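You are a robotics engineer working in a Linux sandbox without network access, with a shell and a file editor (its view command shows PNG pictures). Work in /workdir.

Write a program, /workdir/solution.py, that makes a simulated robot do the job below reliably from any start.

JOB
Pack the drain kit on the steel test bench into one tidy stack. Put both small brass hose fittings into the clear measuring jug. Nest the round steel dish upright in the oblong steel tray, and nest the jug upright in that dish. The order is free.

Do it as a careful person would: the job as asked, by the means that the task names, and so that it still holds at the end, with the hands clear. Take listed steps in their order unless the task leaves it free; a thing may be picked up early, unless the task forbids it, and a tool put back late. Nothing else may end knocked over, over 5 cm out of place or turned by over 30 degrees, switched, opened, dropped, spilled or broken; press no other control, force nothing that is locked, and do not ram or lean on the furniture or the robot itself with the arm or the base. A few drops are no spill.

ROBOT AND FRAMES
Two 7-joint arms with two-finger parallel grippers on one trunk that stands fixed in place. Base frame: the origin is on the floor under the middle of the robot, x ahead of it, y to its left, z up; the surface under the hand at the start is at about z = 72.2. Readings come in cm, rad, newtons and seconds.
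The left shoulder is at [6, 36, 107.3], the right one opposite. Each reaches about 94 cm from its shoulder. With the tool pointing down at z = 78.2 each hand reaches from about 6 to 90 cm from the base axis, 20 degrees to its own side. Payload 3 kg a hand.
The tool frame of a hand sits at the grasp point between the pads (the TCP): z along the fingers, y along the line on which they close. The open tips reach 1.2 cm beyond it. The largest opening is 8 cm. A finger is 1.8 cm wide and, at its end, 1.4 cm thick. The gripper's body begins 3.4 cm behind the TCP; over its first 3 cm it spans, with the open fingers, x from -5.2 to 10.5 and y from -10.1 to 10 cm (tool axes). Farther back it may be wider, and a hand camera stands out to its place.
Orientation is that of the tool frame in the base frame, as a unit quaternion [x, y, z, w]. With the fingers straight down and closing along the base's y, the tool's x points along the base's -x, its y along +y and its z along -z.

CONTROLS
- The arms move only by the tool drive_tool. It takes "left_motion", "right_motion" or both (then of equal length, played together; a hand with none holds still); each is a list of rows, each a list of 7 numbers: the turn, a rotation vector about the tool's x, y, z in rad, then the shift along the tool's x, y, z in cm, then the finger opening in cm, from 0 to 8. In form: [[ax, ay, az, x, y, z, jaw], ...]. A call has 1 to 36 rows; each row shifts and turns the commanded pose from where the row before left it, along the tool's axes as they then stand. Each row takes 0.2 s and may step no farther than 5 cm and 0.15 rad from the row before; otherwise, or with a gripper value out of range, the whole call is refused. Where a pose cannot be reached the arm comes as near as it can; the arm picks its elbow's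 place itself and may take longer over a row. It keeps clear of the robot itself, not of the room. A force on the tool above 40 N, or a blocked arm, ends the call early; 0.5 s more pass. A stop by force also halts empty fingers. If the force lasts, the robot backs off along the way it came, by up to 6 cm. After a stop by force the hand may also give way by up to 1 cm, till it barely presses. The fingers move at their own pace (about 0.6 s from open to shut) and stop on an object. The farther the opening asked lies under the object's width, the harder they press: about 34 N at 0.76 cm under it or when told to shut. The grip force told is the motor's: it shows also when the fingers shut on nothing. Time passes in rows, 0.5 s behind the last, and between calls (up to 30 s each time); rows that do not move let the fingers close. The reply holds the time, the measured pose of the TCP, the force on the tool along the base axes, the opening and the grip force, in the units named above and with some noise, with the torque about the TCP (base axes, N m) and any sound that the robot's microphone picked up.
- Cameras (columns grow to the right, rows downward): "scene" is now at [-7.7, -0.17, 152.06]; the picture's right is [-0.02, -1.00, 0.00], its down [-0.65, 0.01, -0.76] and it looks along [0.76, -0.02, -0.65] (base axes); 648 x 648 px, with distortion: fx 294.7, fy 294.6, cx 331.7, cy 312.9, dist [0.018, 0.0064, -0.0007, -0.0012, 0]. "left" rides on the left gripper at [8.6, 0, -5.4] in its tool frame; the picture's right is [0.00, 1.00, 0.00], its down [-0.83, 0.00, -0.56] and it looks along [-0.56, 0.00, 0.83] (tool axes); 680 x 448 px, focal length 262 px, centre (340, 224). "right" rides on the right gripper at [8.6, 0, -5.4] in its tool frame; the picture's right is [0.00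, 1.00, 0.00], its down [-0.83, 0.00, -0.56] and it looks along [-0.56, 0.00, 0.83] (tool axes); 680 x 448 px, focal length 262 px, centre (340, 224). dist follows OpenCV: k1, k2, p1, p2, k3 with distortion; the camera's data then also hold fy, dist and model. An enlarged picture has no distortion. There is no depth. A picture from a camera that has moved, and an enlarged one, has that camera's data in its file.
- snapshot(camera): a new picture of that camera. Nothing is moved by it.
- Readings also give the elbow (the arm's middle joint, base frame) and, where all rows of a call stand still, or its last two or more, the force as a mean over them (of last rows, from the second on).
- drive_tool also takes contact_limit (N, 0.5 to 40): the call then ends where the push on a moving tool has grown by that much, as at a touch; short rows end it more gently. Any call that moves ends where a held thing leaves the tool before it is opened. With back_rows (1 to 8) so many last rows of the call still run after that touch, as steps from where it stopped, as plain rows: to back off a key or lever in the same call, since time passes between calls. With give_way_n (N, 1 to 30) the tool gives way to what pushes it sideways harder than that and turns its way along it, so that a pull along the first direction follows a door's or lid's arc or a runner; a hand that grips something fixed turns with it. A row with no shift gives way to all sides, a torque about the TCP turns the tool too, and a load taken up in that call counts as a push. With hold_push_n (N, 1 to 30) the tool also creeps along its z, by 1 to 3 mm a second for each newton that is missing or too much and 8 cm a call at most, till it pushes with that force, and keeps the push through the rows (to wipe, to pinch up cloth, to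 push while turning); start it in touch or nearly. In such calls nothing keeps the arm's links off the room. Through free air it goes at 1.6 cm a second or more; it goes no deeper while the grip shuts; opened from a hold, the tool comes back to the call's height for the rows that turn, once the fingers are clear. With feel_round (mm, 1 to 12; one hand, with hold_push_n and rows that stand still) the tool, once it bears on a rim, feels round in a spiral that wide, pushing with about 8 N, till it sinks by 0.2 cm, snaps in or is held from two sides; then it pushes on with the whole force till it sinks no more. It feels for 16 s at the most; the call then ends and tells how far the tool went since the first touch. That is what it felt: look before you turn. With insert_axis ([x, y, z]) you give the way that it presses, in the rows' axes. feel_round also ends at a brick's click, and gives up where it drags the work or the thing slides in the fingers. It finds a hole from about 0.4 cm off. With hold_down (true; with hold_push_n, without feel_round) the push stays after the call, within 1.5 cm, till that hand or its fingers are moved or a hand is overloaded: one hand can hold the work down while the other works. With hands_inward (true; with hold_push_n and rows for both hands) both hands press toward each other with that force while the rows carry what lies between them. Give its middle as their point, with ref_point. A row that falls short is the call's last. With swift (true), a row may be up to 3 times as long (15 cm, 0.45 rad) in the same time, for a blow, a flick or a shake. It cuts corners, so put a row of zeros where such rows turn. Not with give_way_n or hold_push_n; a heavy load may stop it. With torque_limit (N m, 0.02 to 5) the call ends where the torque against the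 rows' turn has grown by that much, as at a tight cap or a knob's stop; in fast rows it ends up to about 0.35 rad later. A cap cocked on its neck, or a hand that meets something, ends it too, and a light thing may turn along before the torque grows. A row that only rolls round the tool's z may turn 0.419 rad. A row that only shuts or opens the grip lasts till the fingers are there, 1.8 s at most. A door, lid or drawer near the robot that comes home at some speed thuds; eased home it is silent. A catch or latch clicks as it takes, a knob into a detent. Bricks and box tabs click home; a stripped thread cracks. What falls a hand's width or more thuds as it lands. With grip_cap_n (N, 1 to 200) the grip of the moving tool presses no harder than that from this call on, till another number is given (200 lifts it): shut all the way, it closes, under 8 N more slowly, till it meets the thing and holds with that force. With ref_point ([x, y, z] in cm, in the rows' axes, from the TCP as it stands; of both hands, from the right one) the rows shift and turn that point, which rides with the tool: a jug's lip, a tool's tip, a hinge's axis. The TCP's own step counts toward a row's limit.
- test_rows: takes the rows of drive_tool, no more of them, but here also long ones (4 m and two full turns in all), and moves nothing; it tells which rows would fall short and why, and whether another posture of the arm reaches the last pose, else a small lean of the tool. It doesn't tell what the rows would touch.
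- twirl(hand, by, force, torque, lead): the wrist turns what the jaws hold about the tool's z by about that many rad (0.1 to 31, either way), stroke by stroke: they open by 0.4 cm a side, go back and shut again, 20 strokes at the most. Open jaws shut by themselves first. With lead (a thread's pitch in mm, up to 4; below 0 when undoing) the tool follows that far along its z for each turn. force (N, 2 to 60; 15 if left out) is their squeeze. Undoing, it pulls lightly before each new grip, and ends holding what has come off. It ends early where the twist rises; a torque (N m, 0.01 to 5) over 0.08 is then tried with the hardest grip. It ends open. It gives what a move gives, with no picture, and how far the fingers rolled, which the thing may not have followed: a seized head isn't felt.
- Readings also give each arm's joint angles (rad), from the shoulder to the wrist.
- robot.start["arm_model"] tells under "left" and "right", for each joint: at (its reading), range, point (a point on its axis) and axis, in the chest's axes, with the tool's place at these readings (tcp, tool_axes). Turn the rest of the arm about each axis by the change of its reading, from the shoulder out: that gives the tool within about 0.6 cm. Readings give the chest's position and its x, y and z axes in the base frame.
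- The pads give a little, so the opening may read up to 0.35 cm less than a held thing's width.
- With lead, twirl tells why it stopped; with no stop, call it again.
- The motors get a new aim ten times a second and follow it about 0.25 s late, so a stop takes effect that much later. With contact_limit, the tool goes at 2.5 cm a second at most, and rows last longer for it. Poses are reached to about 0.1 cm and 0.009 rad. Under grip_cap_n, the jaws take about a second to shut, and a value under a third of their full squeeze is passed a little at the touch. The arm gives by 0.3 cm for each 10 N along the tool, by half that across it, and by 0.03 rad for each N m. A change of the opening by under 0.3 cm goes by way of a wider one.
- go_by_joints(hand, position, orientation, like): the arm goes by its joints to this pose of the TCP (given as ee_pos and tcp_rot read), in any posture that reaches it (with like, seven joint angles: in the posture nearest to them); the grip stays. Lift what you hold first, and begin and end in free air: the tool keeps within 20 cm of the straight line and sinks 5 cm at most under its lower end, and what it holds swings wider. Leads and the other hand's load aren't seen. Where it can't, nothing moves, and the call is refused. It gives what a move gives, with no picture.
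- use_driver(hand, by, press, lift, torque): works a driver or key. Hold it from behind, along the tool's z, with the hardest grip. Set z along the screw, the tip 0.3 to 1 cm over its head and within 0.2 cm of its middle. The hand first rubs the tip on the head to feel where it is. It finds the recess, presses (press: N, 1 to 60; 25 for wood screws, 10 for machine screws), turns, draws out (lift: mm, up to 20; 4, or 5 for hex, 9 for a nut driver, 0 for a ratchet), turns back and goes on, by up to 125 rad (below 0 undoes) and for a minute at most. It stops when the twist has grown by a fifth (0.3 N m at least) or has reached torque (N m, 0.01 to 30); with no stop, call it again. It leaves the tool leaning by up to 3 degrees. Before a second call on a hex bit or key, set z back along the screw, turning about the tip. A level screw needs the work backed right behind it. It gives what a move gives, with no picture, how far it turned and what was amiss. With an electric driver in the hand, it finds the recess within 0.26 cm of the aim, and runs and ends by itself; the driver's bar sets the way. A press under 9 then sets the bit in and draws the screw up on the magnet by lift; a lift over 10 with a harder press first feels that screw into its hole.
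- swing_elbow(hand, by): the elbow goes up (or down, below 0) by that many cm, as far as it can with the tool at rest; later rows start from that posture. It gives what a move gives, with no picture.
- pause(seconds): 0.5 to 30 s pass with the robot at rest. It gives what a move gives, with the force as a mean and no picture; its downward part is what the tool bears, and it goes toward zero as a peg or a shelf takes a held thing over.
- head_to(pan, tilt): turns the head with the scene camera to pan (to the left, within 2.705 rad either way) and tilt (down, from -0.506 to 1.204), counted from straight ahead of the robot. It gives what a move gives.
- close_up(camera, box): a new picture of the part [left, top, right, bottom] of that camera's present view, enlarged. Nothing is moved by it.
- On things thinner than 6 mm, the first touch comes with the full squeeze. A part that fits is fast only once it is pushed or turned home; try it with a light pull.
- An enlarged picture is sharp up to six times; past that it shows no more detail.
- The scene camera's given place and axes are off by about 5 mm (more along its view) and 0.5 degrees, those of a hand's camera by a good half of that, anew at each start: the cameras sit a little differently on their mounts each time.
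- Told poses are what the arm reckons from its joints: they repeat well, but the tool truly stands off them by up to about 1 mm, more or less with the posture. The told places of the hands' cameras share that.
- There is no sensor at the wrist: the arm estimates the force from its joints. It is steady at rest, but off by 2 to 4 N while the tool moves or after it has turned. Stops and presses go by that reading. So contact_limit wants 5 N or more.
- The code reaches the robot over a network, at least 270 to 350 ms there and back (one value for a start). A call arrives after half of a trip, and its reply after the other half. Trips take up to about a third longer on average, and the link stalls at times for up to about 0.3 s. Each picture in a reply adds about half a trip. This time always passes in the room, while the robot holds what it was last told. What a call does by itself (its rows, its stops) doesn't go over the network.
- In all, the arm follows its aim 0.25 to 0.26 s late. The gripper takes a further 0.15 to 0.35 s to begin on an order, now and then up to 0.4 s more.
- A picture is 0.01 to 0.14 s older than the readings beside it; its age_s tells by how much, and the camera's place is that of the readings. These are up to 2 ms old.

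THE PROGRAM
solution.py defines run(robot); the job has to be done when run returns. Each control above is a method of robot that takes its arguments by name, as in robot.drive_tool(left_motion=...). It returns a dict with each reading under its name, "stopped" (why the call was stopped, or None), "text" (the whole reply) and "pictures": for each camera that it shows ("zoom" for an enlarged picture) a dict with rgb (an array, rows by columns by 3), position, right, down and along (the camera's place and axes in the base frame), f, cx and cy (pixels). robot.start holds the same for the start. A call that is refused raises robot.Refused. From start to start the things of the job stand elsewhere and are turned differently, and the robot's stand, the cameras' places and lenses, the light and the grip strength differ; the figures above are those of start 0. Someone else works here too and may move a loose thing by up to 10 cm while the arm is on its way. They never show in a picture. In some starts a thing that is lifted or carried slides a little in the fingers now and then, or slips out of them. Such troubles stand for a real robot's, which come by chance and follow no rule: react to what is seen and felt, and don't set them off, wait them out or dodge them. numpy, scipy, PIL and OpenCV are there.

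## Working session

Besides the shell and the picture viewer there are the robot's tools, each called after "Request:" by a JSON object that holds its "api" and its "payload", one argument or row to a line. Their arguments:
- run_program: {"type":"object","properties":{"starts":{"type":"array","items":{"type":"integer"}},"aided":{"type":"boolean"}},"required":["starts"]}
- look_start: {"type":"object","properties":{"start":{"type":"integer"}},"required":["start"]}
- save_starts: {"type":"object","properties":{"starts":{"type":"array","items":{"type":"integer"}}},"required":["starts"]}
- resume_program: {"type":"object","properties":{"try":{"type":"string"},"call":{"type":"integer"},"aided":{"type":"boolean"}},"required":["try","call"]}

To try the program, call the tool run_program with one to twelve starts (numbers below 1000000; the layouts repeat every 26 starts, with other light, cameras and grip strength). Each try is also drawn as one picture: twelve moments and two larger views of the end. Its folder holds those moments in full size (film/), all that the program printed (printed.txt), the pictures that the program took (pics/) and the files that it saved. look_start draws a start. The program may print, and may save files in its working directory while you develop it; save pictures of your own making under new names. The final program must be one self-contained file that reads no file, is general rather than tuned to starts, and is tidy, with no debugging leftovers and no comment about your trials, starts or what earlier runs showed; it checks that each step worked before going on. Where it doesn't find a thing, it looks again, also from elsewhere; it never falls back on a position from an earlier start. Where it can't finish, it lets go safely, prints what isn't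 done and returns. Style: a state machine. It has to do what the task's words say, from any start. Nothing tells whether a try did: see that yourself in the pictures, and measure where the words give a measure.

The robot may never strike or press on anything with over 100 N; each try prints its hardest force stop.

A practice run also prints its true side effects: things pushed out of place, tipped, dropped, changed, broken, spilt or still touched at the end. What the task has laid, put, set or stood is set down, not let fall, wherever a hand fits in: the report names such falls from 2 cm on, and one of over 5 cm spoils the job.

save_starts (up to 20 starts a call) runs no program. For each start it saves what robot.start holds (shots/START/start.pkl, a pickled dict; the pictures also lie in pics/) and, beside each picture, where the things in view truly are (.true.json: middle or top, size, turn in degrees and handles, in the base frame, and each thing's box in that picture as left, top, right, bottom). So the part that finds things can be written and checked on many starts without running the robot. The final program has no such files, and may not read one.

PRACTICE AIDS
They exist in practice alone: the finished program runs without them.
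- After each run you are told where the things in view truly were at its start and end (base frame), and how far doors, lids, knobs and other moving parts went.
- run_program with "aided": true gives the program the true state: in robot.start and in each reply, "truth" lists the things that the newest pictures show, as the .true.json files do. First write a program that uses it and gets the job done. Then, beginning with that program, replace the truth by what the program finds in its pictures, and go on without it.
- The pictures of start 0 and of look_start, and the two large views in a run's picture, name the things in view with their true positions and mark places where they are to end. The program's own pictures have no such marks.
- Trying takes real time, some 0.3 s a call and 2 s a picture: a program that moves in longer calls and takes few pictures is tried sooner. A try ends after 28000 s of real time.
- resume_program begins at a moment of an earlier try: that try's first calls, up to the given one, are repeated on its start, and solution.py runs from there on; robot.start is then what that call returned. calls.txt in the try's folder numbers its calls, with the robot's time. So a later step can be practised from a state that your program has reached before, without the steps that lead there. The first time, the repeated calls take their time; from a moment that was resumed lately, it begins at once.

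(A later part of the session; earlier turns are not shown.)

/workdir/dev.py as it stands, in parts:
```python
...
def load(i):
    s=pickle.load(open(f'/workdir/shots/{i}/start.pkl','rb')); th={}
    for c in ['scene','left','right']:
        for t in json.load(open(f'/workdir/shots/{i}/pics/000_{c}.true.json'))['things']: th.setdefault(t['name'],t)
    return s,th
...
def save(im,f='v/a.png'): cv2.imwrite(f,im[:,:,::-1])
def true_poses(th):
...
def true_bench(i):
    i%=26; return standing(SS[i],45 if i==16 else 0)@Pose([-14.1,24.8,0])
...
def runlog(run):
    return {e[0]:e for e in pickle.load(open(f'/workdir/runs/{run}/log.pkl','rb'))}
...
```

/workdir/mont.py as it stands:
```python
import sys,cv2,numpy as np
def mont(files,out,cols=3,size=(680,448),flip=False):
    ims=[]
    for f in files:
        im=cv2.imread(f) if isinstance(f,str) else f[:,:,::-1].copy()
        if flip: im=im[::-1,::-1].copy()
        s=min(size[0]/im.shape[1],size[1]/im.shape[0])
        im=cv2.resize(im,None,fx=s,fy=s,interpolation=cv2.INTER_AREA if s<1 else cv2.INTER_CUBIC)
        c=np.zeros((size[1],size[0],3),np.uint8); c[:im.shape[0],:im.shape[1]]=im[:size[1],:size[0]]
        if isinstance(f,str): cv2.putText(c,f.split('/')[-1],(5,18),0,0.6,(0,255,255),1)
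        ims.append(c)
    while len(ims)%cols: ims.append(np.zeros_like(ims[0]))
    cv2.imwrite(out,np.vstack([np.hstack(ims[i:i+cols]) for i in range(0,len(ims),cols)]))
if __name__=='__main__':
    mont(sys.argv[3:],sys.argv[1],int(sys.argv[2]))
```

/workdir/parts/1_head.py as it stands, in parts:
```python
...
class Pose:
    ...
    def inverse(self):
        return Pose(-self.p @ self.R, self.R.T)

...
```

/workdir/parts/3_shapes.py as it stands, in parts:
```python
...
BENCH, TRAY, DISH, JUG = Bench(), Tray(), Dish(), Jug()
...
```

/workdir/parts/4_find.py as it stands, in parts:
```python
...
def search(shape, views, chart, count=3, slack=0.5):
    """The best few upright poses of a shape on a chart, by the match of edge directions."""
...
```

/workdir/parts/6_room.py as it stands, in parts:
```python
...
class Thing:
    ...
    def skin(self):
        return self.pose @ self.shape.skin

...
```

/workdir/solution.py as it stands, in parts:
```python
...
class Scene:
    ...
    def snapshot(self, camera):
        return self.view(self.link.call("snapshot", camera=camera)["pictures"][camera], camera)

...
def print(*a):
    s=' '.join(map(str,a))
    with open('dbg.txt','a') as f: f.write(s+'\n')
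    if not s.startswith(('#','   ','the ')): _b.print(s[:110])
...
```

```bash
cd /workdir && ls -la parts_v4 | head -5; ls runs/035_start36 runs/034_start42; for d in runs/03[0-5]_start*; do grep -H -B3 -A3 -E "left the tool|not in the fingers" $d/dbg.txt 2>/dev/null | grep -v -E "elbow|confirm|bench" | cut -c6-200 ; done | head -120
```

```text
total 104
drwxr-xr-x  2 agent agent  4096 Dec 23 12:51 .
drwxr-xr-x 13 agent agent  4096 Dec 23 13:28 ..
-rw-r--r--  1 agent agent  3733 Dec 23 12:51 1_head.py
-rw-r--r--  1 agent agent  4882 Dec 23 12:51 2_vision.py
runs/034_start42:
calls.txt
dbg.txt
film
film.png
fits.pkl
log.pkl
pics
printed.txt
solution.py
start.pkl

runs/035_start36:
calls.txt
dbg.txt
film
film.png
fits.pkl
log.pkl
pics
printed.txt
solution.py
start.pkl
030_start22/dbg.txt-   #51 fitting N sh 0.58 seen 1.00 [ 69.1  -29.22] nipple err [-0.   -0.12] dyaw -1 tilt 0
030_start22/dbg.txt-#51 t111 grasp right cost 0.8 [ 69.1  -29.22  74.  ] lean 0 yaw -67 jaw 5.2 j5 0.0
030_start22/dbg.txt-#53 t116 lift gap 2.99 F [-0.7 -0.6  0.7] at [ 69.08 -29.18  73.97]
030_start22/dbg.txt:lift: the right arm stopped: stopped in row 8 (right hand): the held thing left the tool; the commanded pose is now the measured one
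030_start22/dbg.txt-#54 t119 recover gap 0.0 F [-1.3  0.4  0.2] at [ 69.11 -29.23  80.06]
030_start22/dbg.txt-#56 t122 survey 
031_start26/dbg.txt-#55 t141 grasp right cost 8.0 [ 63.19 -44.62  75.1 ] lean 60 yaw 132 jaw 5.2 j5 -2.0
031_start26/dbg.txt-#57 t147 lift gap 2.97 F [ 1.3  0.1 -3.1] at [ 63.2  -44.63  75.16]
031_start26/dbg.txt-#58 t149 carry right cost 0.0 [56.94 -8.83 84.3 ] lean 0 yaw 71 jaw 4.6 j5 0.0
031_start26/dbg.txt:carry: the right arm stopped: stopped in row 14 (right hand): the held thing left the tool; the commanded pose is now the measured one
031_start26/dbg.txt-#60 t153 recover gap 0.0 F [ 1.4 -0.2 -0.3] at [ 58.92 -32.22  91.38]
031_start26/dbg.txt-#62 t156 survey 

031_start26/dbg.txt-#179 t397 grasp left cost 0.0 [61.39  6.42 84.45] lean 4 yaw 41 jaw 3.0 j5 -0.0
031_start26/dbg.txt-#181 t402 lift gap 0.42 F [ 0.7 -1.9 -0.5] at [61.39  6.48 84.37]
031_start26/dbg.txt:lift: the jug is not in the fingers
031_start26/dbg.txt-#182 t404 recover gap 1.57 F [ 0.8 -0.8 -0.2] at [61.42  6.48 88.45]
031_start26/dbg.txt-   #183 MOVED brass hose nipple [62.4, 8.8, 75.6] -> [58.4, 10.4, 74.3] tilt 0
031_start26/dbg.txt-   #183 MOVED brass hose union [59.4, 7.2, 74.9] -> [54.8, 9.3, 74.1] tilt 0
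031_start32/dbg.txt-#18 t51 grasp right cost 0.4 [52.51 14.58 74.  ] lean 0 yaw 119 jaw 5.2 j5 -0.0
031_start32/dbg.txt-#20 t58 lift gap 3.35 F [ 2.6  0.9 -0.8] at [52.49 14.53 73.98]
031_start32/dbg.txt-#21 t59 carry right cost 0.0 [ 51.94 -10.38  84.3 ] lean 0 yaw 74 jaw 4.6 j5 -0.0
031_start32/dbg.txt:carry: the right arm stopped: stopped in row 17 (right hand): the held thing left the tool; the commanded pose is now the measured one
031_start32/dbg.txt-#23 t64 recover gap 0.0 F [-0.1  0.1  1.2] at [52.22  0.01 90.54]
031_start32/dbg.txt-#25 t67 survey 
031_start34/dbg.txt-#19 t52 grasp left cost 0.3 [66.97 -5.61 74.  ] lean 0 yaw -175 jaw 5.2 j5 -0.0
031_start34/dbg.txt-#21 t57 lift gap 3.36 F [-0.7  0.2  0.2] at [67.01 -5.61 74.05]
031_start34/dbg.txt-#22 t59 carry left cost 0.0 [ 52.17 -19.71  84.3 ] lean 0 yaw -100 jaw 4.6 j5 -0.0
031_start34/dbg.txt:carry: the left arm stopped: stopped in row 1 (left hand): the held thing left the tool; the commanded pose is now the measured one
031_start34/dbg.txt-#24 t61 recover gap 0.0 F [-2.2  0.5 -1.7] at [66.95 -5.56 78.1 ]
031_start34/dbg.txt-#26 t63 survey 
034_start26/dbg.txt-#36 t88 grasp right cost 6.0 [ 58.63 -46.9   74.24] lean 30 yaw -29 jaw 5.2 j5 0.8
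034_start26/dbg.txt-#38 t94 lift gap 3.0 F [ 1.   0.5 -1. ] at [ 58.61 -46.95  74.26]
034_start26/dbg.txt-#39 t96 carry right cost 0.0 [57.08 -8.86 84.3 ] lean 0 yaw 76 jaw 4.6 j5 0.0
034_start26/dbg.txt:carry: the right arm stopped: stopped in row 28 (right hand): the held thing left the tool; the commanded pose is now the measured one
034_start26/dbg.txt-#41 t102 recover gap 0.0 F [ 0.5 -2.9 -3.6] at [ 56.84 -12.45  91.33]
034_start26/dbg.txt-   #42 MOVED brass hose nipple [46.7, -17.3, 65.7] -> [31.4, -86.3, 4.6] tilt 111
034_start26/dbg.txt-   #43 MOVED brass hose nipple [31.4, -86.3, 4.6] -> [3.3, -116.5, 1.5] tilt 90
034_start39/dbg.txt-#57 t129 grasp right cost 0.2 [ 60.23 -34.05  74.09] lean 10 yaw -22 jaw 5.2 j5 -0.2
034_start39/dbg.txt-#59 t135 lift gap 2.96 F [-1.  -0.6 -1.6] at [ 60.24 -34.06  74.02]
034_start39/dbg.txt-#60 t137 carry right cost 0.0 [ 60.66 -11.29  84.3 ] lean 0 yaw 68 jaw 4.6 j5 0.0
034_start39/dbg.txt:carry: the right arm stopped: stopped in row 7 (right hand): the held thing left the tool; the commanded pose is now the measured one
034_start39/dbg.txt-#62 t140 recover gap 0.0 F [-1.5  0.5 -1. ] at [ 59.51 -33.73  87.14]
034_start39/dbg.txt-#65 t144 survey 
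035_start26/dbg.txt-#30 t62 grasp right cost 1.1 [64.79  9.02 74.09] lean 10 yaw 103 jaw 5.2 j5 -0.1
035_start26/dbg.txt-#32 t69 lift gap 3.36 F [2.4 0.8 0.6] at [64.82  8.99 74.06]
035_start26/dbg.txt-#33 t71 carry right cost 0.0 [57.12 -7.03 84.3 ] lean 0 yaw 73 jaw 4.2 j5 0.0
035_start26/dbg.txt:carry: the right arm stopped: stopped in row 7 (right hand): the held thing left the tool; the commanded pose is now the measured one
035_start26/dbg.txt-#35 t74 recover gap 0.0 F [ 0.9  0.7 -2. ] at [64.65  9.65 88.11]
035_start26/dbg.txt-#38 t78 survey 

035_start26/dbg.txt-#79 t173 carry right cost 0.0 [55.3  -9.32 84.3 ] lean 0 yaw -159 jaw 4.2 j5 0.0
035_start26/dbg.txt:carry: the right arm stopped: stopped in row 1 (right hand): the held thing left the tool; the commanded pose is now the measured one
035_start26/dbg.txt-#85 t182 recover gap 0.0 F [-0.4 -1.1 -0.2] at [ 56.34 -41.81  85.23]
035_start26/dbg.txt-#88 t186 survey 
035_start29/dbg.txt-#84 t249 lift gap 0.32 F [ 0.2 -2.8  2.2] at [35.41 27.94 75.6 ]
035_start29/dbg.txt-   #86 in hand dish sh 0.67 seen 0.75 [36.47 34.2  75.41] y2 t6.3 err [ 0.09 -0.07  0.  ] truetilt 6 gap 0.25
035_start29/dbg.txt-#86 t251 carry right cost 1.4 [56.   28.74 77.59] lean 19 yaw -29 jaw 1.6 j5 0.1
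035_start29/dbg.txt:carry: the right arm stopped: stopped in row 9 (right hand): the held thing left the tool; the commanded pose is now the measured one
035_start29/dbg.txt-#88 t256 recover gap 0.0 F [ 0.9 -0.9  0.9] at [42.2  28.17 80.81]
035_start29/dbg.txt-#91 t260 survey 
035_start36/dbg.txt-#41 t95 grasp right cost 3.4 [ 53.62 -46.83  74.09] lean 10 yaw -8 jaw 5.2 j5 0.1
035_start36/dbg.txt-#43 t102 lift gap 2.99 F [ 1.2 -2.3  1.9] at [ 53.59 -46.82  74.01]
035_start36/dbg.txt-#44 t104 carry right cost 2.6 [ 61.53 -11.93  84.3 ] lean 0 yaw 142 jaw 4.2 j5 -0.0
035_start36/dbg.txt:carry: the right arm stopped: stopped in row 11 (right hand): the held thing left the tool; the commanded pose is now the measured one
035_start36/dbg.txt-#46 t107 recover gap 0.0 F [-1.8  0.7  3. ] at [ 54.27 -40.02  89.21]
035_start36/dbg.txt-   #47 MOVED brass hose nipple [55.2, -15.3, 3.6] -> [40.1, 10.2, 1.7] tilt 74
035_start36/dbg.txt-   #48 MOVED brass hose nipple [40.1, 10.2, 1.7] -> [40.2, 9.0, 1.5] tilt 116

035_start36/dbg.txt-#288 t662 lift gap 0.39 F [-2.8 -1.4  1.3] at [71.63 42.35 75.37]
035_start36/dbg.txt-   #290 in hand dish sh 0.66 seen 0.71 [65.21 42.54 75.17] y-1 t7.2 err [-0.05  0.11 -0.25] truetilt 6 gap 0.28
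035_start36/dbg.txt-#290 t664 carry left cost 1.5 [78.29 19.   77.73] lean 20 yaw 46 jaw 1.6 j5 0.3
035_start36/dbg.txt:carry: the left arm stopped: stopped in row 16 (left hand): the held thing left the tool; the commanded pose is now the measured one
035_start36/dbg.txt-#292 t671 recover gap 0.0 F [-0.9 -2.3  1.5] at [74.34 32.5  80.87]
035_start36/dbg.txt-#295 t675 survey 
035_start39/dbg.txt-#90 t216 grasp left cost 0.0 [ 54.92 -12.04  84.45] lean 4 yaw -84 jaw 3.0 j5 -0.1
035_start39/dbg.txt-#92 t222 lift gap 0.44 F [-0.6 -2.  -0.1] at [ 54.87 -12.01  84.42]
035_start39/dbg.txt:lift: the jug is not in the fingers
035_start39/dbg.txt-#93 t224 recover gap 0.0 F [-0.3 -0.6 -1. ] at [ 54.9  -12.02  88.41]
035_start39/dbg.txt:recover: the left arm stopped: stopped in row 1 (left hand): the held thing left the tool; the commanded pose is now the measured one
035_start39/dbg.txt-#94 t225 recover gap 0.0 F [-0.2 -0.7 -1.2] at [ 54.9  -12.02  88.35]
035_start39/dbg.txt-#97 t229 survey 
035_start42/dbg.txt-   #18 fitting U sh 0.57 seen 1.00 [32.9  48.38] union err [-0.1   0.08] dyaw -1 tilt 0
035_start42/dbg.txt-#18 t50 grasp left cost 4.3 [32.9  48.38 74.09] lean 10 yaw 77 jaw 5.2 j5 0.2
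035_start42/dbg.txt-#20 t57 lift gap 3.38 F [-0.1 -0.5  1.5] at [32.9  48.36 74.04]
035_start42/dbg.txt:lift: the left arm stopped: stopped in row 8 (left hand): the held thing left the tool; the commanded pose is now the measured one
035_start42/dbg.txt-#21 t59 recover gap 0.0 F [-0.6  0.2  1.2] at [33.03 49.23 79.53]
035_start42/dbg.txt-#24 t63 survey 
035_start42/dbg.txt-survey: go_by_joints was refused: it found no way there; nothing moved

035_start42/dbg.txt-   #83 MOVED brass hose nipple [75.2, 7.8, 73.9] -> [74.1, 8.9, 74.0] tilt 0
035_start42/dbg.txt-#83 t204 lift gap 2.98 F [0.4 0.7 1. ] at [73.92  8.78 75.07]
035_start42/dbg.txt-#84 t206 carry left cost 0.6 [47.7  36.78 84.39] lean 10 yaw 0 jaw 4.2 j5 -0.0
035_start42/dbg.txt:carry: the left arm stopped: stopped in row 22 (left hand): the held thing left the tool; the commanded pose is now the measured one
035_start42/dbg.txt-#86 t212 recover gap 0.0 F [ 1.7 -0.4 -0.3] at [60.98 19.11 92.28]
035_start42/dbg.txt-   #87 MOVED brass hose nipple [54.1, -37.6, 3.1] -> [52.7, -34.2, 1.5] tilt 116
035_start42/dbg.txt-#89 t216 survey 
035_start45/dbg.txt-#43 t101 lift gap 2.97 F [ 0.  -0.6  0.7] at [ 55.16 -48.42  73.98]
035_start45/dbg.txt-#44 t103 carry right cost 0.1 [62.28 -8.17 84.3 ] lean 0 yaw 123 jaw 4.2 j5 -0.0
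035_start45/dbg.txt:carry: the right arm stopped: stopped in row 1 (right hand): the held thing left the tool; the commanded pose is now the measured one
035_start45/dbg.txt-#48 t111 recover gap 0.0 F [ 2.3  2.2 -2. ] at [ 59.67 -21.59  90.75]
035_start45/dbg.txt-#51 t115 survey 
035_start46/dbg.txt-#30 t65 grasp left cost 0.0 [62.93 10.78 74.  ] lean 0 yaw 9 jaw 5.2 j5 0.0
035_start46/dbg.txt-#32 t72 lift gap 3.34 F [-0.9  0.5  2. ] at [62.93 10.77 73.93]
035_start46/dbg.txt-#33 t74 carry left cost 0.0 [ 63.76 -12.1   84.3 ] lean 0 yaw -112 jaw 4.2 j5 0.0
035_start46/dbg.txt:carry: the left arm stopped: stopped in row 14 (left hand): the held thing left the tool; the commanded pose is now the measured one
035_start46/dbg.txt-#35 t78 recover gap 0.0 F [-1.2  0.6 -0.5] at [63.1   7.19 90.59]
035_start46/dbg.txt-#38 t82 survey 
035_start49/dbg.txt-   #18 fitting U sh 0.58 seen 1.00 [47.92  7.29] union err [0.02 0.19] dyaw 1 tilt 0
035_start49/dbg.txt-#18 t48 grasp left cost 0.2 [47.92  7.29 74.  ] lean 0 yaw -71 jaw 5.2 j5 0.0
035_start49/dbg.txt-#20 t55 lift gap 3.35 F [ 0.7 -1.  -0.8] at [47.92  7.21 73.94]
035_start49/dbg.txt:lift: the fitting is not in the fingers
035_start49/dbg.txt-#21 t56 recover gap 0.0 F [ 0.2  1.1 -1.3] at [47.98  7.26 77.97]
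035_start49/dbg.txt:recover: the left arm stopped: stopped in row 1 (left hand): the held thing left the tool; the commanded pose is now the measured one
035_start49/dbg.txt-#22 t58 recover gap 0.0 F [ 0.3  1.2 -1.2] at [47.98  7.25 77.95]
035_start49/dbg.txt-#25 t62 survey 
035_start50/dbg.txt-   #48 fitting N sh 0.54 seen 1.00 [ 59.4  -50.92] nipple err [ 0.1  -0.12] dyaw -1 tilt 0
035_start50/dbg.txt-#48 t104 grasp right cost 3.4 [ 59.4  -50.92  74.09] lean 10 yaw -24 jaw 5.2 j5 -0.1
035_start50/dbg.txt-#50 t111 lift gap 2.97 F [ 0.  -0.3 -2.2] at [ 59.38 -50.92  74.09]
035_start50/dbg.txt:lift: the fitting is not in the fingers
```

```bash
cd /workdir && sed -n 45,54p runs/035_start50/calls.txt | cut -c1-260; echo; sed -n 41,48p runs/035_start36/calls.txt | cut -c1-200; cat dev.py; cat exp6.py | head -40; cp -r parts parts_v5
```

```text
45 97.4 s close_up
46 103.7 s drive_tool
47 104.1 s snapshot
48 104.6 s close_up
49 109.0 s drive_tool
50 110.6 s drive_tool
51 113.1 s drive_tool
52 114.1 s drive_tool
53 115.1 s drive_tool
54 116.8 s drive_tool

41 95.5 s close_up
42 99.9 s drive_tool
43 101.8 s drive_tool
44 103.8 s drive_tool
45 104.4 s test_rows
46 107.4 s drive_tool
47 108.4 s drive_tool
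48 109.8 s drive_tool
import glob,json,pickle,sys,time
src=''.join(open(f).read() for f in sorted(glob.glob('/workdir/parts/[0-9]*.py')))
exec(compile(src,'sol','exec'),globals())
from mont import mont
def load(i):
    s=pickle.load(open(f'/workdir/shots/{i}/start.pkl','rb')); th={}
    for c in ['scene','left','right']:
        for t in json.load(open(f'/workdir/shots/{i}/pics/000_{c}.true.json'))['things']: th.setdefault(t['name'],t)
    return s,th
def pic(f):
    if f.endswith('.pkl'): return pickle.load(open(f,'rb'))['pic']
    p=json.load(open(f[:-4]+'.json')); p['rgb']=cv2.imread(f)[:,:,::-1].copy(); return p
def over(view,items,s=2,flip=True,gain=1.3):
    im=cv2.resize(np.clip(view.rgb*gain*(0.6+0.4*view.usable[...,None]),0,255).astype(np.uint8),None,fx=s,fy=s,interpolation=cv2.INTER_CUBIC)
    cols=[(255,0,0),(0,255,0),(0,128,255),(255,255,0),(255,0,255),(0,255,255)]
    for i,(sh,po) in enumerate(items):
        P=po@sh.edges(po.inverse()@view.eye)[:,:3] if isinstance(sh,Shape) else po@sh
        for u,v in view.project(P):
            if abs(u)<5000 and abs(v)<5000: cv2.circle(im,(int(round((u+.5)*s-.5)),int(round((v+.5)*s-.5))),1,cols[i%6],-1)
    return im[::-1,::-1].copy() if flip else im
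def save(im,f='v/a.png'): cv2.imwrite(f,im[:,:,::-1])
def true_poses(th):
    o={}
    t=th.get('drip tray'); 
    if t: o['tray']=standing(t['top'],t['yaw'])
    t=th.get('steel parts dish')
    if t: o['dish']=standing(t['centre'],t['yaw'],t['centre'][2]-74.3)
    t=th.get('jug')
    if t: o['jug']=standing(t['top'],t['yaw'],t['top'][2]-72.6)
    return o
np.set_printoptions(precision=2,suppress=True,linewidth=200)
SS=[(65,-58.8),(70,-58.8),(70,-38.8),(40,-58.8),(70,-53.8),(60,-38.8),(60,-58.8),(65,-53.8),(60,-58.8),(65,-48.8),(65,-48.8),(65,-53.8),(65,-48.8),(65,-53.8),(70,-53.8),(70,-58.8),(80.5,11.5),(60,-53.8),(65,-58.8),(65,-58.8),(70,-58.8),(60,-48.8),(70,-53.8),(50,-48.8),(70,-53.8),(65,-48.8)]
def true_bench(i):
    i%=26; return standing(SS[i],45 if i==16 else 0)@Pose([-14.1,24.8,0])
class FakeLink:
    def __init__(s,r): s.readings=r
def masked(p,r,cam):
    arms=[Arm(FakeLink(r),h) for h in('left','right')]
    sol=[]
    for a in arms: sol+= [a.pose@corners(b) for b in finger_boxes(a.gap)] if a.side==cam else a.solids()
    return View(p).without(*sol)
def survey(i):
    d=pickle.load(open(glob.glob(f'/workdir/runs/0[12][019]_start{i}/survey.pkl')[0],'rb')); s,th=load(i)
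    V={k:masked(x['pic'],{**s,**x['r'],'pictures':s['pictures']},k) for k,x in d.items()}
    for c in('left','right','scene'): V['0'+c]=masked(s['pictures'][c],s,c)
    return V,th
def runlog(run):
    return {e[0]:e for e in pickle.load(open(f'/workdir/runs/{run}/log.pkl','rb'))}
_ARMS={}
def run_arms(run):
    """arms of that run's start (calibrated), with a link whose readings can be set"""
    if run not in _ARMS:
        i=int(run.split('start')[1]); s,_=load(i if i<46 else i%26)
        if i>=46: s={**s,'pictures':{c:pic(f'/workdir/runs/{run}/pics/000_{c}.png') for c in('left','right')},**pickle.load(open(f'/workdir/runs/{run}/start.pkl','rb'))}
        link=FakeLink(dict(s)); _ARMS[run]=[Arm(link,h) for h in('left','right')]
    return _ARMS[run]
def logged(run,n,L=None):
    """view, arm, truth of picture call n"""
    L=L or runlog(run); _,control,a,r,pics=L[n]; k=list(pics)[0]
    F=sorted([f for f in glob.glob(f'/workdir/runs/{run}/pics/*.png') if not f.split('/')[-1].startswith('000')],key=lambda f:int(f.split('/')[-1].split('_')[0]))
    f=F[sorted(L).index(n)]
    p=dict(pics[k]); p['rgb']=cv2.imread(f)[:,:,::-1].copy()
    arms=[copy.copy(x) for x in run_arms(run)]; link=FakeLink({**arms[0].link.readings,**r})
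    for x in arms: x.link=link
    cam=a['camera']
    return Scene(link,arms).view(p,cam),{x.side:x for x in arms}.get(cam),{t['name']:t for t in r.get('truth',[])}

def run(robot):
    link=Link(robot); arms=[Arm(link,s) for s in('left','right')]
    out={}
    def snap(cam,name,**kw):
        r=link.call('close_up',camera=cam,**kw) if kw else link.call('snapshot',camera=cam)
        p=r['pictures']['zoom' if kw else cam]
        out[name]={'pic':p,'r':{k:v for k,v in link.readings.items() if k not in('pictures',)}}
        return View(p)
    for a in arms: a.swing(a.home)
    v=snap('scene','scene')
    b=BEN[min(BEN,key=lambda k:length(np.array(k)-robot.start['left_ee_pos']-np.array(robot.start['right_ee_pos'])))]
    b=standing(b[:2],b[2])
    px=v.project(b@lattice((0,45),(-35,76),(0,12)))
    lo,hi=np.clip(px.min(0),0,647),np.clip(px.max(0),0,647)
    snap('scene','zoom',box=[int(x) for x in(*lo,*hi)])
    for a,y in zip(arms,(45,-3)):
        g=b@Pose([4,y,38],pointing(0,0))
        a.swing(g); print(a.pose.p-g.p,a.reading('joint angles'))
        snap(a.side,a.side)
    import pickle; pickle.dump(out,open('survey.pkl','wb'))
```

```bash
cd /workdir && grep -n -E "fittings|approach|fitting|MOVED|count" runs/035_start26/dbg.txt | cut -c1-170 | sed -n 1,70p
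```

```text
8:   fittings [(array([60.31, 14.2 ]), 'union err [-0.29 -0.  ] dyaw -12 tilt 0'), (array([ 58.33, -46.87]), 'nipple err [-0.17  0.03] dyaw 9 tilt 0')] doubtful 1 clutter
10:the right hand takes the fitting to the jug
11:#9 t13 approach right cost 0.0 [60.31 14.2  74.  ] lean 0 yaw 90 jaw 5.2 j5 0.0
12:   #15 fitting U sh 0.62 seen 1.00 [60.69 14.12] union err [ 0.09 -0.08] dyaw -0 tilt 0
14:   #16 MOVED brass hose union [60.6, 14.2, 73.7] -> [64.6, 9.1, 73.7] tilt 0
15:   #18 fitting U sh 0.54 seen 1.00 [64.74  9.02] union err [ 0.14 -0.08] dyaw 1 tilt 0
16:#19 t49 approach right cost 0.1 [60.69 14.12 74.  ] lean 0 yaw 102 jaw 5.2 j5 0.0
17:   #23 fitting U sh 0.44 seen 1.00 [64.73  9.05] union err [ 0.13 -0.05] dyaw -0 tilt 0
18:#23 t51 approach right cost 1.1 [64.73  9.05 74.09] lean 10 yaw 103 jaw 5.2 j5 -0.1
19:   #27 fitting U sh 0.50 seen 1.00 [64.75  9.05] union err [ 0.15 -0.05] dyaw 0 tilt 0
21:   #30 fitting U sh 0.50 seen 1.00 [64.79  9.02] union err [ 0.19 -0.08] dyaw 0 tilt 0
34:   fittings [(array([62.8 ,  2.61]), 'union err [-0.1  -0.39] dyaw -2 tilt 180'), (array([ 58.34, -46.96]), 'nipple err [-0.16 -0.06] dyaw 9 tilt 0')] doubtful 0 clutt
36:the left hand takes the fitting to the jug
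37:#50 t95 approach left cost 0.7 [62.8   2.61 74.19] lean 20 yaw -150 jaw 5.2 j5 0.3
38:   #56 fitting NOT U sh 0.00 seen 0.00 [62.8   2.61] union err [-0.1  -0.39] dyaw -2 tilt 180
39:approach: no fitting shows there from close by
46:   fittings [(array([ 58.14, -47.06]), 'nipple err [-0.36 -0.16] dyaw 9 tilt 0')] doubtful 3 clutter 724
48:the right hand takes the fitting to the jug
49:#67 t133 approach right cost 4.3 [ 58.14 -47.06  74.24] lean 30 yaw -30 jaw 5.2 j5 0.9
53:   #74 fitting N sh 0.63 seen 1.00 [ 58.64 -46.87] nipple err [0.14 0.03] dyaw -0 tilt 0
55:   #76 fitting N sh 0.63 seen 1.00 [ 58.44 -47.1 ] nipple err [-0.06 -0.2 ] dyaw -0 tilt 0
72:   fittings [] doubtful 2 clutter 816
74:#104 t204 count 
79:the right hand takes the fitting to the jug
80:#110 t223 approach right cost 5.4 [ 75.32 -22.31  74.09] lean 10 yaw 30 jaw 5.2 j5 -0.0
83:   #119 fitting NOT U sh 0.00 seen 0.00 [ 75.32 -22.31] nipple err [ 4.22 21.99] dyaw 16 tilt 116
84:approach: no fitting shows there from close by
91:   fittings [] doubtful 2 clutter 725
93:#130 t261 count 
98:the left hand takes the fitting to the jug
99:#136 t280 approach left cost 1.2 [62.79  2.63 74.19] lean 20 yaw -90 jaw 5.2 j5 0.5
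100:   #141 fitting U sh 0.34 seen 1.00 [63.02  2.74] union err [ 0.12 -0.26] dyaw -2 tilt 180
102:   #143 fitting U sh 0.34 seen 1.00 [62.94  1.65] union err [ 0.04 -1.35] dyaw -2 tilt 180
103:#144 t302 approach left cost 1.2 [63.02  2.74 74.19] lean 20 yaw -90 jaw 5.2 j5 0.5
105:   #149 fitting U sh 0.32 seen 1.00 [63.02  2.69] union err [ 0.12 -0.31] dyaw -2 tilt 180
107:   #151 fitting U sh 0.32 seen 1.00 [62.98  1.66] union err [ 0.08 -1.34] dyaw -2 tilt 180
116:the right hand takes the fitting to the jug
117:#161 t337 approach right cost 5.7 [ 75.22 -22.48  74.  ] lean 0 yaw -150 jaw 5.2 j5 0.0
120:   #171 fitting NOT U sh 0.28 seen 1.00 [ 75.22 -22.48] nipple err [ 4.12 21.82] dyaw 16 tilt 116
121:approach: no fitting shows there from close by
128:   fittings [] doubtful 1 clutter 742
130:#183 t386 count 
135:the right hand takes the fitting to the jug
136:#189 t400 approach right cost 8.6 [ 75.5  -22.02  74.21] lean 50 yaw -150 jaw 5.2 j5 2.3
139:   #199 fitting NOT U sh 0.00 seen 0.00 [ 75.84 -21.82] nipple err [ 4.74 22.48] dyaw 16 tilt 116
140:approach: no fitting shows there from close by
147:   fittings [] doubtful 1 clutter 785
149:#210 t448 count 
154:the right hand takes the fitting to the jug
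155:#216 t464 approach right cost 8.0 [ 75.37 -22.27  74.19] lean 20 yaw 40 jaw 5.2 j5 0.3
158:   #226 fitting NOT U sh 0.31 seen 1.01 [ 75.37 -22.27] nipple err [ 4.27 22.03] dyaw 16 tilt 116
159:approach: no fitting shows there from close by
167:   fittings [] doubtful 1 clutter 686
169:#238 t505 count 
174:the right hand takes the fitting to the jug
175:#244 t525 approach right cost 9.7 [ 75.29 -22.47  74.09] lean 10 yaw 30 jaw 5.2 j5 -0.0
178:   #253 fitting NOT U sh 0.00 seen 0.00 [ 75.29 -22.47] nipple err [ 4.19 21.83] dyaw 16 tilt 116
179:approach: no fitting shows there from close by
186:   fittings [] doubtful 1 clutter 729
188:#264 t570 count 
194:#270 t586 approach left cost 0.0 [62.46 -7.77 84.45] lean 4 yaw -83 jaw 3.0 j5 0.0
208:the right hand takes the fitting to the jug
209:#292 t648 approach right cost 6.4 [ 74.62 -21.03  74.78] lean 35 yaw 20 jaw 8.0 j5 -0.2
211:   #300 fitting NOT U sh 0.00 seen 0.00 [ 75.48 -22.21] nipple err [ 4.38 22.09] dyaw 16 tilt 116
212:approach: no fitting shows there from close by
232:Not done: both fittings into the jug; the dish into the tray; the jug into the dish
```

```bash
cd /workdir && cat > diag.py <<'E'
import numpy as np
from scipy.spatial.transform import Rotation
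SIDE='right'; JAW=0; OPT={}; H=7
def run(robot):
    st=dict(robot.start)
    def show(r,tag):
        st.update(r)
        t=[t for t in r.get('truth') or [] if 'nipple' in t['name']]
        print(tag,round(st['t'],2),'gap',st[SIDE+'_finger_gap'],'F',st[SIDE+'_grip_force'],'z',st[SIDE+'_ee_pos'][2],[(x['centre'],x.get('tilt')) for x in t],(r.get('stopped') or '')[:30])
    def drive(rows,**k):
        r=robot.drive_tool(**{SIDE+'_motion':rows},**k); show(r,'d'); return r
    drive([[0,0,0,0,0,0,JAW]],**OPT)
    up=(np.array([0,0,1.])@Rotation.from_quat(st[SIDE+'_tcp_rot']).as_matrix()).tolist()
    drive([[0,0,0,0,0,-0.875,JAW]]*8)
    for i in range(3):
        show(robot.test_rows(**{SIDE+'_motion':[[0,0,0,0,0,0,JAW]]}),'t')
    drive([[0,0,0,*up,JAW]]*10)
    for i in range(3):
        drive([[0,0,0,0,0,0,JAW]]*5)
E
cp diag.py solution.py
```

```text
(no output)
```

Request:
{"api": "resume_program", "payload": {
  "try": "035_start50",
  "call": 49,
  "aided": true
}}

```text
start 50: the program ran to its end; ended at 121 s after 9 calls; force stops 0; side effects: none; picture: runs/036_start50/film.png
truly, at the start (base frame, cm): brass hose nipple middle [59.3, -50.8, 73.9], turned -23.0 degrees; jug top [61.0, -29.4, 72.6], turned 95.0 degrees; brass hose union middle [72.8, 4.3, 73.7], turned 87.0 degrees; steel parts dish middle [76.4, 37.4, 74.3], turned -79.0 degrees; drip tray top [90.4, 5.1, 72.6], turned -107.0 degrees; measuring jug middle [60.9, -28.0, 79.4], turned 95.0 degrees; parts dish top [76.4, 37.4, 73.6], turned -79.0 degrees
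truly, at the end (base frame, cm): brass hose nipple middle [58.9, -51.2, 73.9], turned -20.0 degrees; jug top [60.9, -29.3, 72.6], turned 95.0 degrees; brass hose union middle [61.0, -29.0, 74.1], turned 134.0 degrees; steel parts dish middle [76.4, 37.4, 74.3], turned -79.0 degrees; drip tray top [90.4, 5.1, 72.6], turned -107.0 degrees; measuring jug middle [60.8, -27.9, 79.4], turned 95.0 degrees; parts dish top [76.4, 37.4, 73.6], turned -79.0 degrees; motor shaft middle [67.8, -54.4, 83.5], turned to 0.0 degrees (shut 0.0, open 360.0); black spray gun middle [85.3, -26.2, 73.8], turned -80.0 degrees
truly, parts that move: motor shaft turns from 0 (shut) to 360 (open) degrees: 0 at the start, 0 to 0 on the way, 0 at the end
d 110.6 gap 2.97 F 38.1 z 74.1 [([59.3, -50.8, 74.0], 0)] 
d 113.0 gap 0.0 F 29.8 z 80.95 [([58.9, -51.1, 74.0], 1)] 
t 113.0 gap 0.0 F 29.8 z 80.95 [([58.9, -51.2, 73.9], 0)] 
t 113.0 gap 0.0 F 29.8 z 80.95 [([58.9, -51.2, 73.9], 0)] 
t 113.0 gap 0.0 F 29.8 z 80.95 [([58.9, -51.2, 73.9], 0)] 
d 115.1 gap 0.0 F 29.8 z 81.0 [([58.9, -51.2, 73.9], 0)] stopped in row 1 (right hand):
d 117.0 gap 0.0 F 29.2 z 80.99 [([58.9, -51.2, 73.9], 0)] 
d 118.8 gap 0.0 F 29.5 z 80.99 [([58.9, -51.2, 73.9], 0)] 
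d 120.7 gap 0.0 F 29.7 z 80.99 [([58.9, -51.2, 73.9], 0)]
```

```bash
cd /workdir && cat > diag.py <<'E'
import numpy as np
from scipy.spatial.transform import Rotation
SIDE='right'; JAW=2.7; OPT={}; H=7
def run(robot):
    st=dict(robot.start)
    def show(r,tag):
        st.update(r)
        t=[t for t in r.get('truth') or [] if 'nipple' in t['name']]
        print(tag,round(st['t'],2),'gap',st[SIDE+'_finger_gap'],'F',st[SIDE+'_grip_force'],'z',st[SIDE+'_ee_pos'][2],[(x['centre'],x.get('tilt')) for x in t],(r.get('stopped') or '')[:30])
    def drive(rows,**k):
        r=robot.drive_tool(**{SIDE+'_motion':rows},**k); show(r,'d'); return r
    drive([[0,0,0,0,0,0,JAW]],**OPT)
    up=(np.array([0,0,1.])@Rotation.from_quat(st[SIDE+'_tcp_rot']).as_matrix()).tolist()
    drive([[0,0,0,0,0,-0.875,JAW]]*4)
    for i in range(6):
        show(robot.snapshot(camera='right'),'s')
    drive([[0,0,0,0,0,-0.875,JAW]]*4)
    for i in range(4):
        show(robot.snapshot(camera='right'),'s')
    drive([[0,0,0,*up,JAW]]*10)
    for i in range(3):
        drive([[0,0,0,0,0,0,JAW]]*5)
E
cp diag.py solution.py
```

```text
(no output)
```

Request:
{"api": "resume_program", "payload": {
  "try": "035_start50",
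  "call": 49,
  "aided": true
}}

```text
start 50: the program ran to its end; ended at 126 s after 17 calls; force stops 0; side effects: none; picture: runs/037_start50/film.png
truly, at the start (base frame, cm): brass hose nipple middle [59.3, -50.8, 73.9], turned -23.0 degrees; jug top [61.0, -29.4, 72.6], turned 95.0 degrees; brass hose union middle [72.8, 4.3, 73.7], turned 87.0 degrees; steel parts dish middle [76.4, 37.4, 74.3], turned -79.0 degrees; drip tray top [90.4, 5.1, 72.6], turned -107.0 degrees; measuring jug middle [60.9, -28.0, 79.4], turned 95.0 degrees; parts dish top [76.4, 37.4, 73.6], turned -79.0 degrees
truly, at the end (base frame, cm): brass hose nipple middle [59.1, -59.2, 73.7], turned 102.0 degrees; jug top [60.9, -29.3, 72.6], turned 95.0 degrees; brass hose union middle [61.0, -29.0, 74.1], turned 134.0 degrees; steel parts dish middle [76.4, 37.4, 74.3], turned -79.0 degrees; drip tray top [90.4, 5.1, 72.6], turned -107.0 degrees; measuring jug middle [60.8, -27.9, 79.4], turned 95.0 degrees; parts dish top [76.4, 37.4, 73.6], turned -79.0 degrees; motor shaft middle [67.8, -54.4, 83.5], turned to 0.0 degrees (shut 0.0, open 360.0); orange multimeter middle [90.0, -68.6, 75.0], turned -74.0 degrees; black spray gun middle [85.3, -26.2, 73.8], turned -80.0 degrees
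truly, parts that move: motor shaft turns from 0 (shut) to 360 (open) degrees: 0 at the start, 0 to 0 on the way, 0 at the end
d 110.4 gap 2.99 F 15.3 z 74.09 [([59.3, -50.8, 74.0], 0)] 
d 112.1 gap 2.99 F 14.7 z 77.51 [([58.7, -50.6, 77.4], 0)] 
s 112.1 gap 2.99 F 14.7 z 77.51 [([58.7, -50.6, 77.4], 0)] 
s 112.1 gap 2.99 F 14.7 z 77.51 [([58.7, -50.6, 77.4], 0)] 
s 112.1 gap 2.99 F 14.7 z 77.51 [([58.7, -50.6, 77.4], 0)] 
s 112.1 gap 2.99 F 14.7 z 77.51 [([58.7, -50.6, 77.4], 0)] 
s 112.1 gap 2.99 F 14.7 z 77.51 [([58.7, -50.6, 77.4], 0)] 
s 112.1 gap 2.99 F 14.7 z 77.51 [([58.7, -50.6, 77.4], 0)] 
d 117.3 gap 2.76 F 0.1 z 80.95 [([59.1, -59.2, 73.7], 90)] 
s 117.3 gap 2.76 F 0.1 z 80.95 [([59.1, -59.2, 73.7], 90)] 
s 117.3 gap 2.76 F 0.1 z 80.95 [([59.1, -59.2, 73.7], 90)] 
s 117.3 gap 2.76 F 0.1 z 80.95 [([59.1, -59.2, 73.7], 90)] 
s 117.3 gap 2.76 F 0.1 z 80.95 [([59.1, -59.2, 73.7], 90)] 
d 120.4 gap 2.76 F 0.0 z 80.99 [([59.1, -59.2, 73.7], 90)] stopped in row 1 (right hand):
d 122.2 gap 2.76 F 0.1 z 80.97 [([59.1, -59.2, 73.7], 90)] 
d 124.0 gap 2.76 F 0.2 z 80.96 [([59.1, -59.2, 73.7], 90)] 
d 125.9 gap 2.76 F 0.1 z 80.96 [([59.1, -59.2, 73.7], 90)]
```

```bash
cd /workdir && ./build.sh && cat > t60.py <<'E'
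from dev import *
import re,os
for d in sorted(glob.glob('runs/0[23]*_start*')):
    if not os.path.exists(d+'/dbg.txt') or not os.path.exists(d+'/log.pkl'): continue
    L=open(d+'/dbg.txt').read().split('\n'); i=int(d.split('start')[1]); b=true_bench(i); what=None; log=None
    for k,l in enumerate(L):
        if ' hand takes the ' in l: what=l.split()[5]
        m=re.search(r'fitting [UN] .*\] (union|nipple)',l)
        if m: which=m.group(1)
        if what=='fitting' and ('left the tool' in l or 'not in the fingers' in l) and not l.startswith('recover'):
            r=next(x for x in L[k:] if ' recover ' in x); n=int(r.split()[0][1:]); at=np.array(re.search(r'at \[(.*)\]',r).group(1).split(),float)
            log=log or runlog(os.path.basename(d)); t=None
            for c in sorted(log):
                if c>n:
                    t=next((t for t in log[c][3].get('truth',[]) if which in t['name']),None)
                    if t: break
            c=np.array(t['centre']) if t else np.zeros(3)
            print(d[5:],which,'h %.0f'%(at[2]-74),'edge %.0f'%(b.inverse()@at)[0],'travel',((c-at)@b.R)[:2] if c[2]>70 else 'floor',t and t.get('tilt'))
E
python t60.py; cat parts/4_find.py | sed -n 95,174p
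```

```text
1798 solution.py
028_start6 union h 17 edge 6 travel [0.  4.7] 0
030_start22 nipple h 6 edge 13 travel [-0.31  0.73] 0
031_start26 nipple h 17 edge 8 travel [-0.02 12.32] 180
031_start32 union h 17 edge 6 travel [-0.12  6.69] 0
031_start34 union h 4 edge 21 travel [-0.55  0.16] 0
034_start26 nipple h 17 edge 6 travel floor 90
034_start39 nipple h 13 edge 9 travel [ 0.29 -1.07] 0
035_start26 union h 14 edge 14 travel [-1.75 -6.65] 180
035_start26 nipple h 11 edge 5 travel floor 116
035_start36 nipple h 15 edge 3 travel floor 116
035_start42 union h 6 edge 7 travel [-0.61 -0.71] 0
035_start42 nipple h 18 edge 6 travel floor 116
035_start45 nipple h 17 edge 9 travel floor 61
035_start46 union h 17 edge 7 travel [0.   2.01] 0
035_start49 union h 4 edge 12 travel [ 0.02 -0.16] 0
035_start50 nipple h 7 edge 2 travel floor 90
            unit = np.maximum(0.35 * reach * scale, 1.0)
            rows.append(np.hstack([pull, np.cross(points - pose @ pivot, pull)]) / unit[:, None])
            misses.append(offset / unit)
            trust.append(np.clip(strength / 0.4, 0, 1) ** 2)
        if not rows:
            return Match(guess, 0.0, 0.0)
        rows, misses, trust = np.vstack(rows), np.concatenate(misses), np.concatenate(trust)
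        drift = np.concatenate([pose @ pivot - guess @ pivot, guess.rotvec_to(pose)])
        change, weight = np.zeros(6), trust
        for _ in range(4):
            change = np.linalg.solve(0.3 * rows.T @ (rows * weight[:, None]) + np.diag(doubt ** -2),
                                     0.3 * rows.T @ (misses * weight) - drift / doubt ** 2)
            weight = trust / (1 + (misses - rows @ change) ** 2) ** 2
        pose = (pose @ Pose(pivot)).shifted(change[:3]).turned(change[3:]) @ Pose(pivot).inverse()
    total = len(shape.edges(pose.inverse() @ views[0].eye))
    stretches = np.array([part.mean() for part in np.array_split(weight, min(10, len(weight)))])
    return Match(pose, float(np.exp(np.log(stretches + 0.1).mean()) - 0.1), len(weight) / total)


# ---------------------------------------------------------------- finding things by colour

def bench_tone(view, bench):
    """The warmth, redness and lightness of the bare bench top in this picture."""
    points = bench @ lattice(np.arange(2, BENCH.depth, 1.5), np.arange(2 - BENCH.half_width, BENCH.half_width, 1.5), [0])
    pixels = view.project(points[view.depth(points) > 1])
    pixels = pixels[view.shows(pixels)] if len(pixels) else pixels
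    if len(pixels) < 10:
        raise Mishap("the bench top does not show")
    tones = np.stack([view.sample(layer, pixels) for layer in (view.warmth, view.redness, view.grey)], axis=1)
    low, high = np.percentile(tones[:, 0], (50, 85))
    return np.median(tones[(tones[:, 0] >= low) & (tones[:, 0] <= high)], axis=0)


def brass_cells(view, chart, bench, height):
    """Where on the chart the picture shows brass, and how much warmer than the bench it is everywhere."""
    warmth, redness, _ = bench_tone(view, bench)
    pixels = chart.pixels(view, height)
    warmer, redder = view.sample(view.warmth, pixels) - warmth, view.sample(view.redness, pixels) - redness
    return (warmer > 0.13) & (redder < 0.55 * warmer) & view.shows(pixels), warmer


def brass_spots(view, chart, bench, height=1.6):
    """The middle and the width of each patch of brass, as if it lay at that height over the chart.

    Orange plastic is far warmer than brass. The brass ends of other tools are thinner than a fitting and join
    something black: such patches count as narrower.
    """
    brass, warmer = brass_cells(view, chart, bench, height)
    span = int(1.1 / chart.cell)
    black = (warmer < -0.17) & view.without(*BENCH.motor_at(bench)).shows(chart.pixels(view, height))
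    by_black = ndimage.binary_dilation(ndimage.binary_erosion(black, iterations=span), iterations=2 * span + 2)
    brass = ndimage.binary_opening(ndimage.binary_closing(brass, iterations=2), iterations=2)
    spots = []
    for outline in cv2.findContours(np.uint8(brass), cv2.RETR_EXTERNAL, cv2.CHAIN_APPROX_SIMPLE)[0]:
        patch = cv2.fillConvexPoly(np.zeros(brass.shape, np.uint8), cv2.convexHull(outline), 1) > 0
        width, extent = np.sort(cv2.minAreaRect(outline)[1]) * chart.cell
        middle = np.average(chart.points[patch], axis=0, weights=length(chart.points[patch] + height * UP - view.eye) ** -3)
        compact = extent * min(1.0, 1.4 * view.steepness(middle + height * UP)) < 10
        if np.percentile(warmer[patch], 75) > 0.2 and np.percentile(warmer[patch], 90) < 0.58 and compact:
            spots.append((middle, width - min(0.6, 10 * by_black[patch].mean())))
    return spots


def find_clutter(views, bench):
    """Points on the other things that lie about: those that look black or gaudy from every side."""
    chart = Chart(bench, (1, 1 - BENCH.half_width), (BENCH.depth, BENCH.half_width), 1.0)
    strange = []
    for view in views:
        warmth, redness, light = bench_tone(view, bench)
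        mask = ((view.warmth < warmth - 0.17) & (view.grey < 0.9 * light)) | (view.redness > redness + 0.09)
        strange.append(np.float32(ndimage.binary_closing(ndimage.binary_opening(mask), iterations=3)))
    points, layer = [], True
    for height in range(1, 11):
        pixels = [chart.pixels(view, height) for view in views]
        shown = np.array([view.shows(at) for view, at in zip(views, pixels)])
        plain = np.array([view.sample(mask, at) < 0.5 for view, mask, at in zip(views, strange, pixels)])
        layer = layer & ~(plain & shown).any(axis=0) & (shown.sum(axis=0) >= 2)
        layer = ndimage.binary_opening(layer, np.ones((2, 2)))
        points.append(chart.points[layer] + height * UP)
    return np.vstack(points)
```

```bash
cd /workdir && cat > t61.py <<'E'
from dev import *
tiles=[]
for i in range(26):
    s,th=load(i); b=true_bench(i); inv=b.inverse()
    im=np.full((200,390,3),255,np.uint8); S=2.4
    px=lambda p:(int((80-p[1])*S),int((62-p[0])*S))
    def dots(P,c):
        for p in P: cv2.circle(im,px(p),1,c,-1)
    cv2.rectangle(im,px((0,76)),px((57,-76)),(0,0,0),1); dots(BENCH.skin[::3],(90,90,200))
    tp=true_poses(th)
    for k,sh,c in(('jug',JUG,(0,160,160)),('dish',DISH,(120,120,120)),('tray',TRAY,(0,150,0))):
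        if k in tp: dots(inv@(tp[k]@sh.skin),c)
    o=''
    for k,t in th.items():
        if 'centre' not in t: continue
        p=inv@t['centre']
        if k.startswith('brass'): cv2.circle(im,px(p),4,(255,0,0) if 'nipple' in k else (255,170,0),-1)
        elif k.split()[0] in('black','orange') or 'hose' in k: cv2.circle(im,px(p),6,(0,0,0),-1)
    for sh in((6,36,0),(6,-36,0)): cv2.circle(im,px(inv@sh),int(85*S),(230,200,230),1)
    cv2.putText(im,str(i),(4,190),0,0.6,(0,0,0),2); tiles.append(im[:195])
tiles+=[tiles[0]*0+255]*2
save(np.vstack([np.hstack(tiles[k:k+4]) for k in range(0,28,4)]))
E
python t61.py
```

```text
(no output)
```

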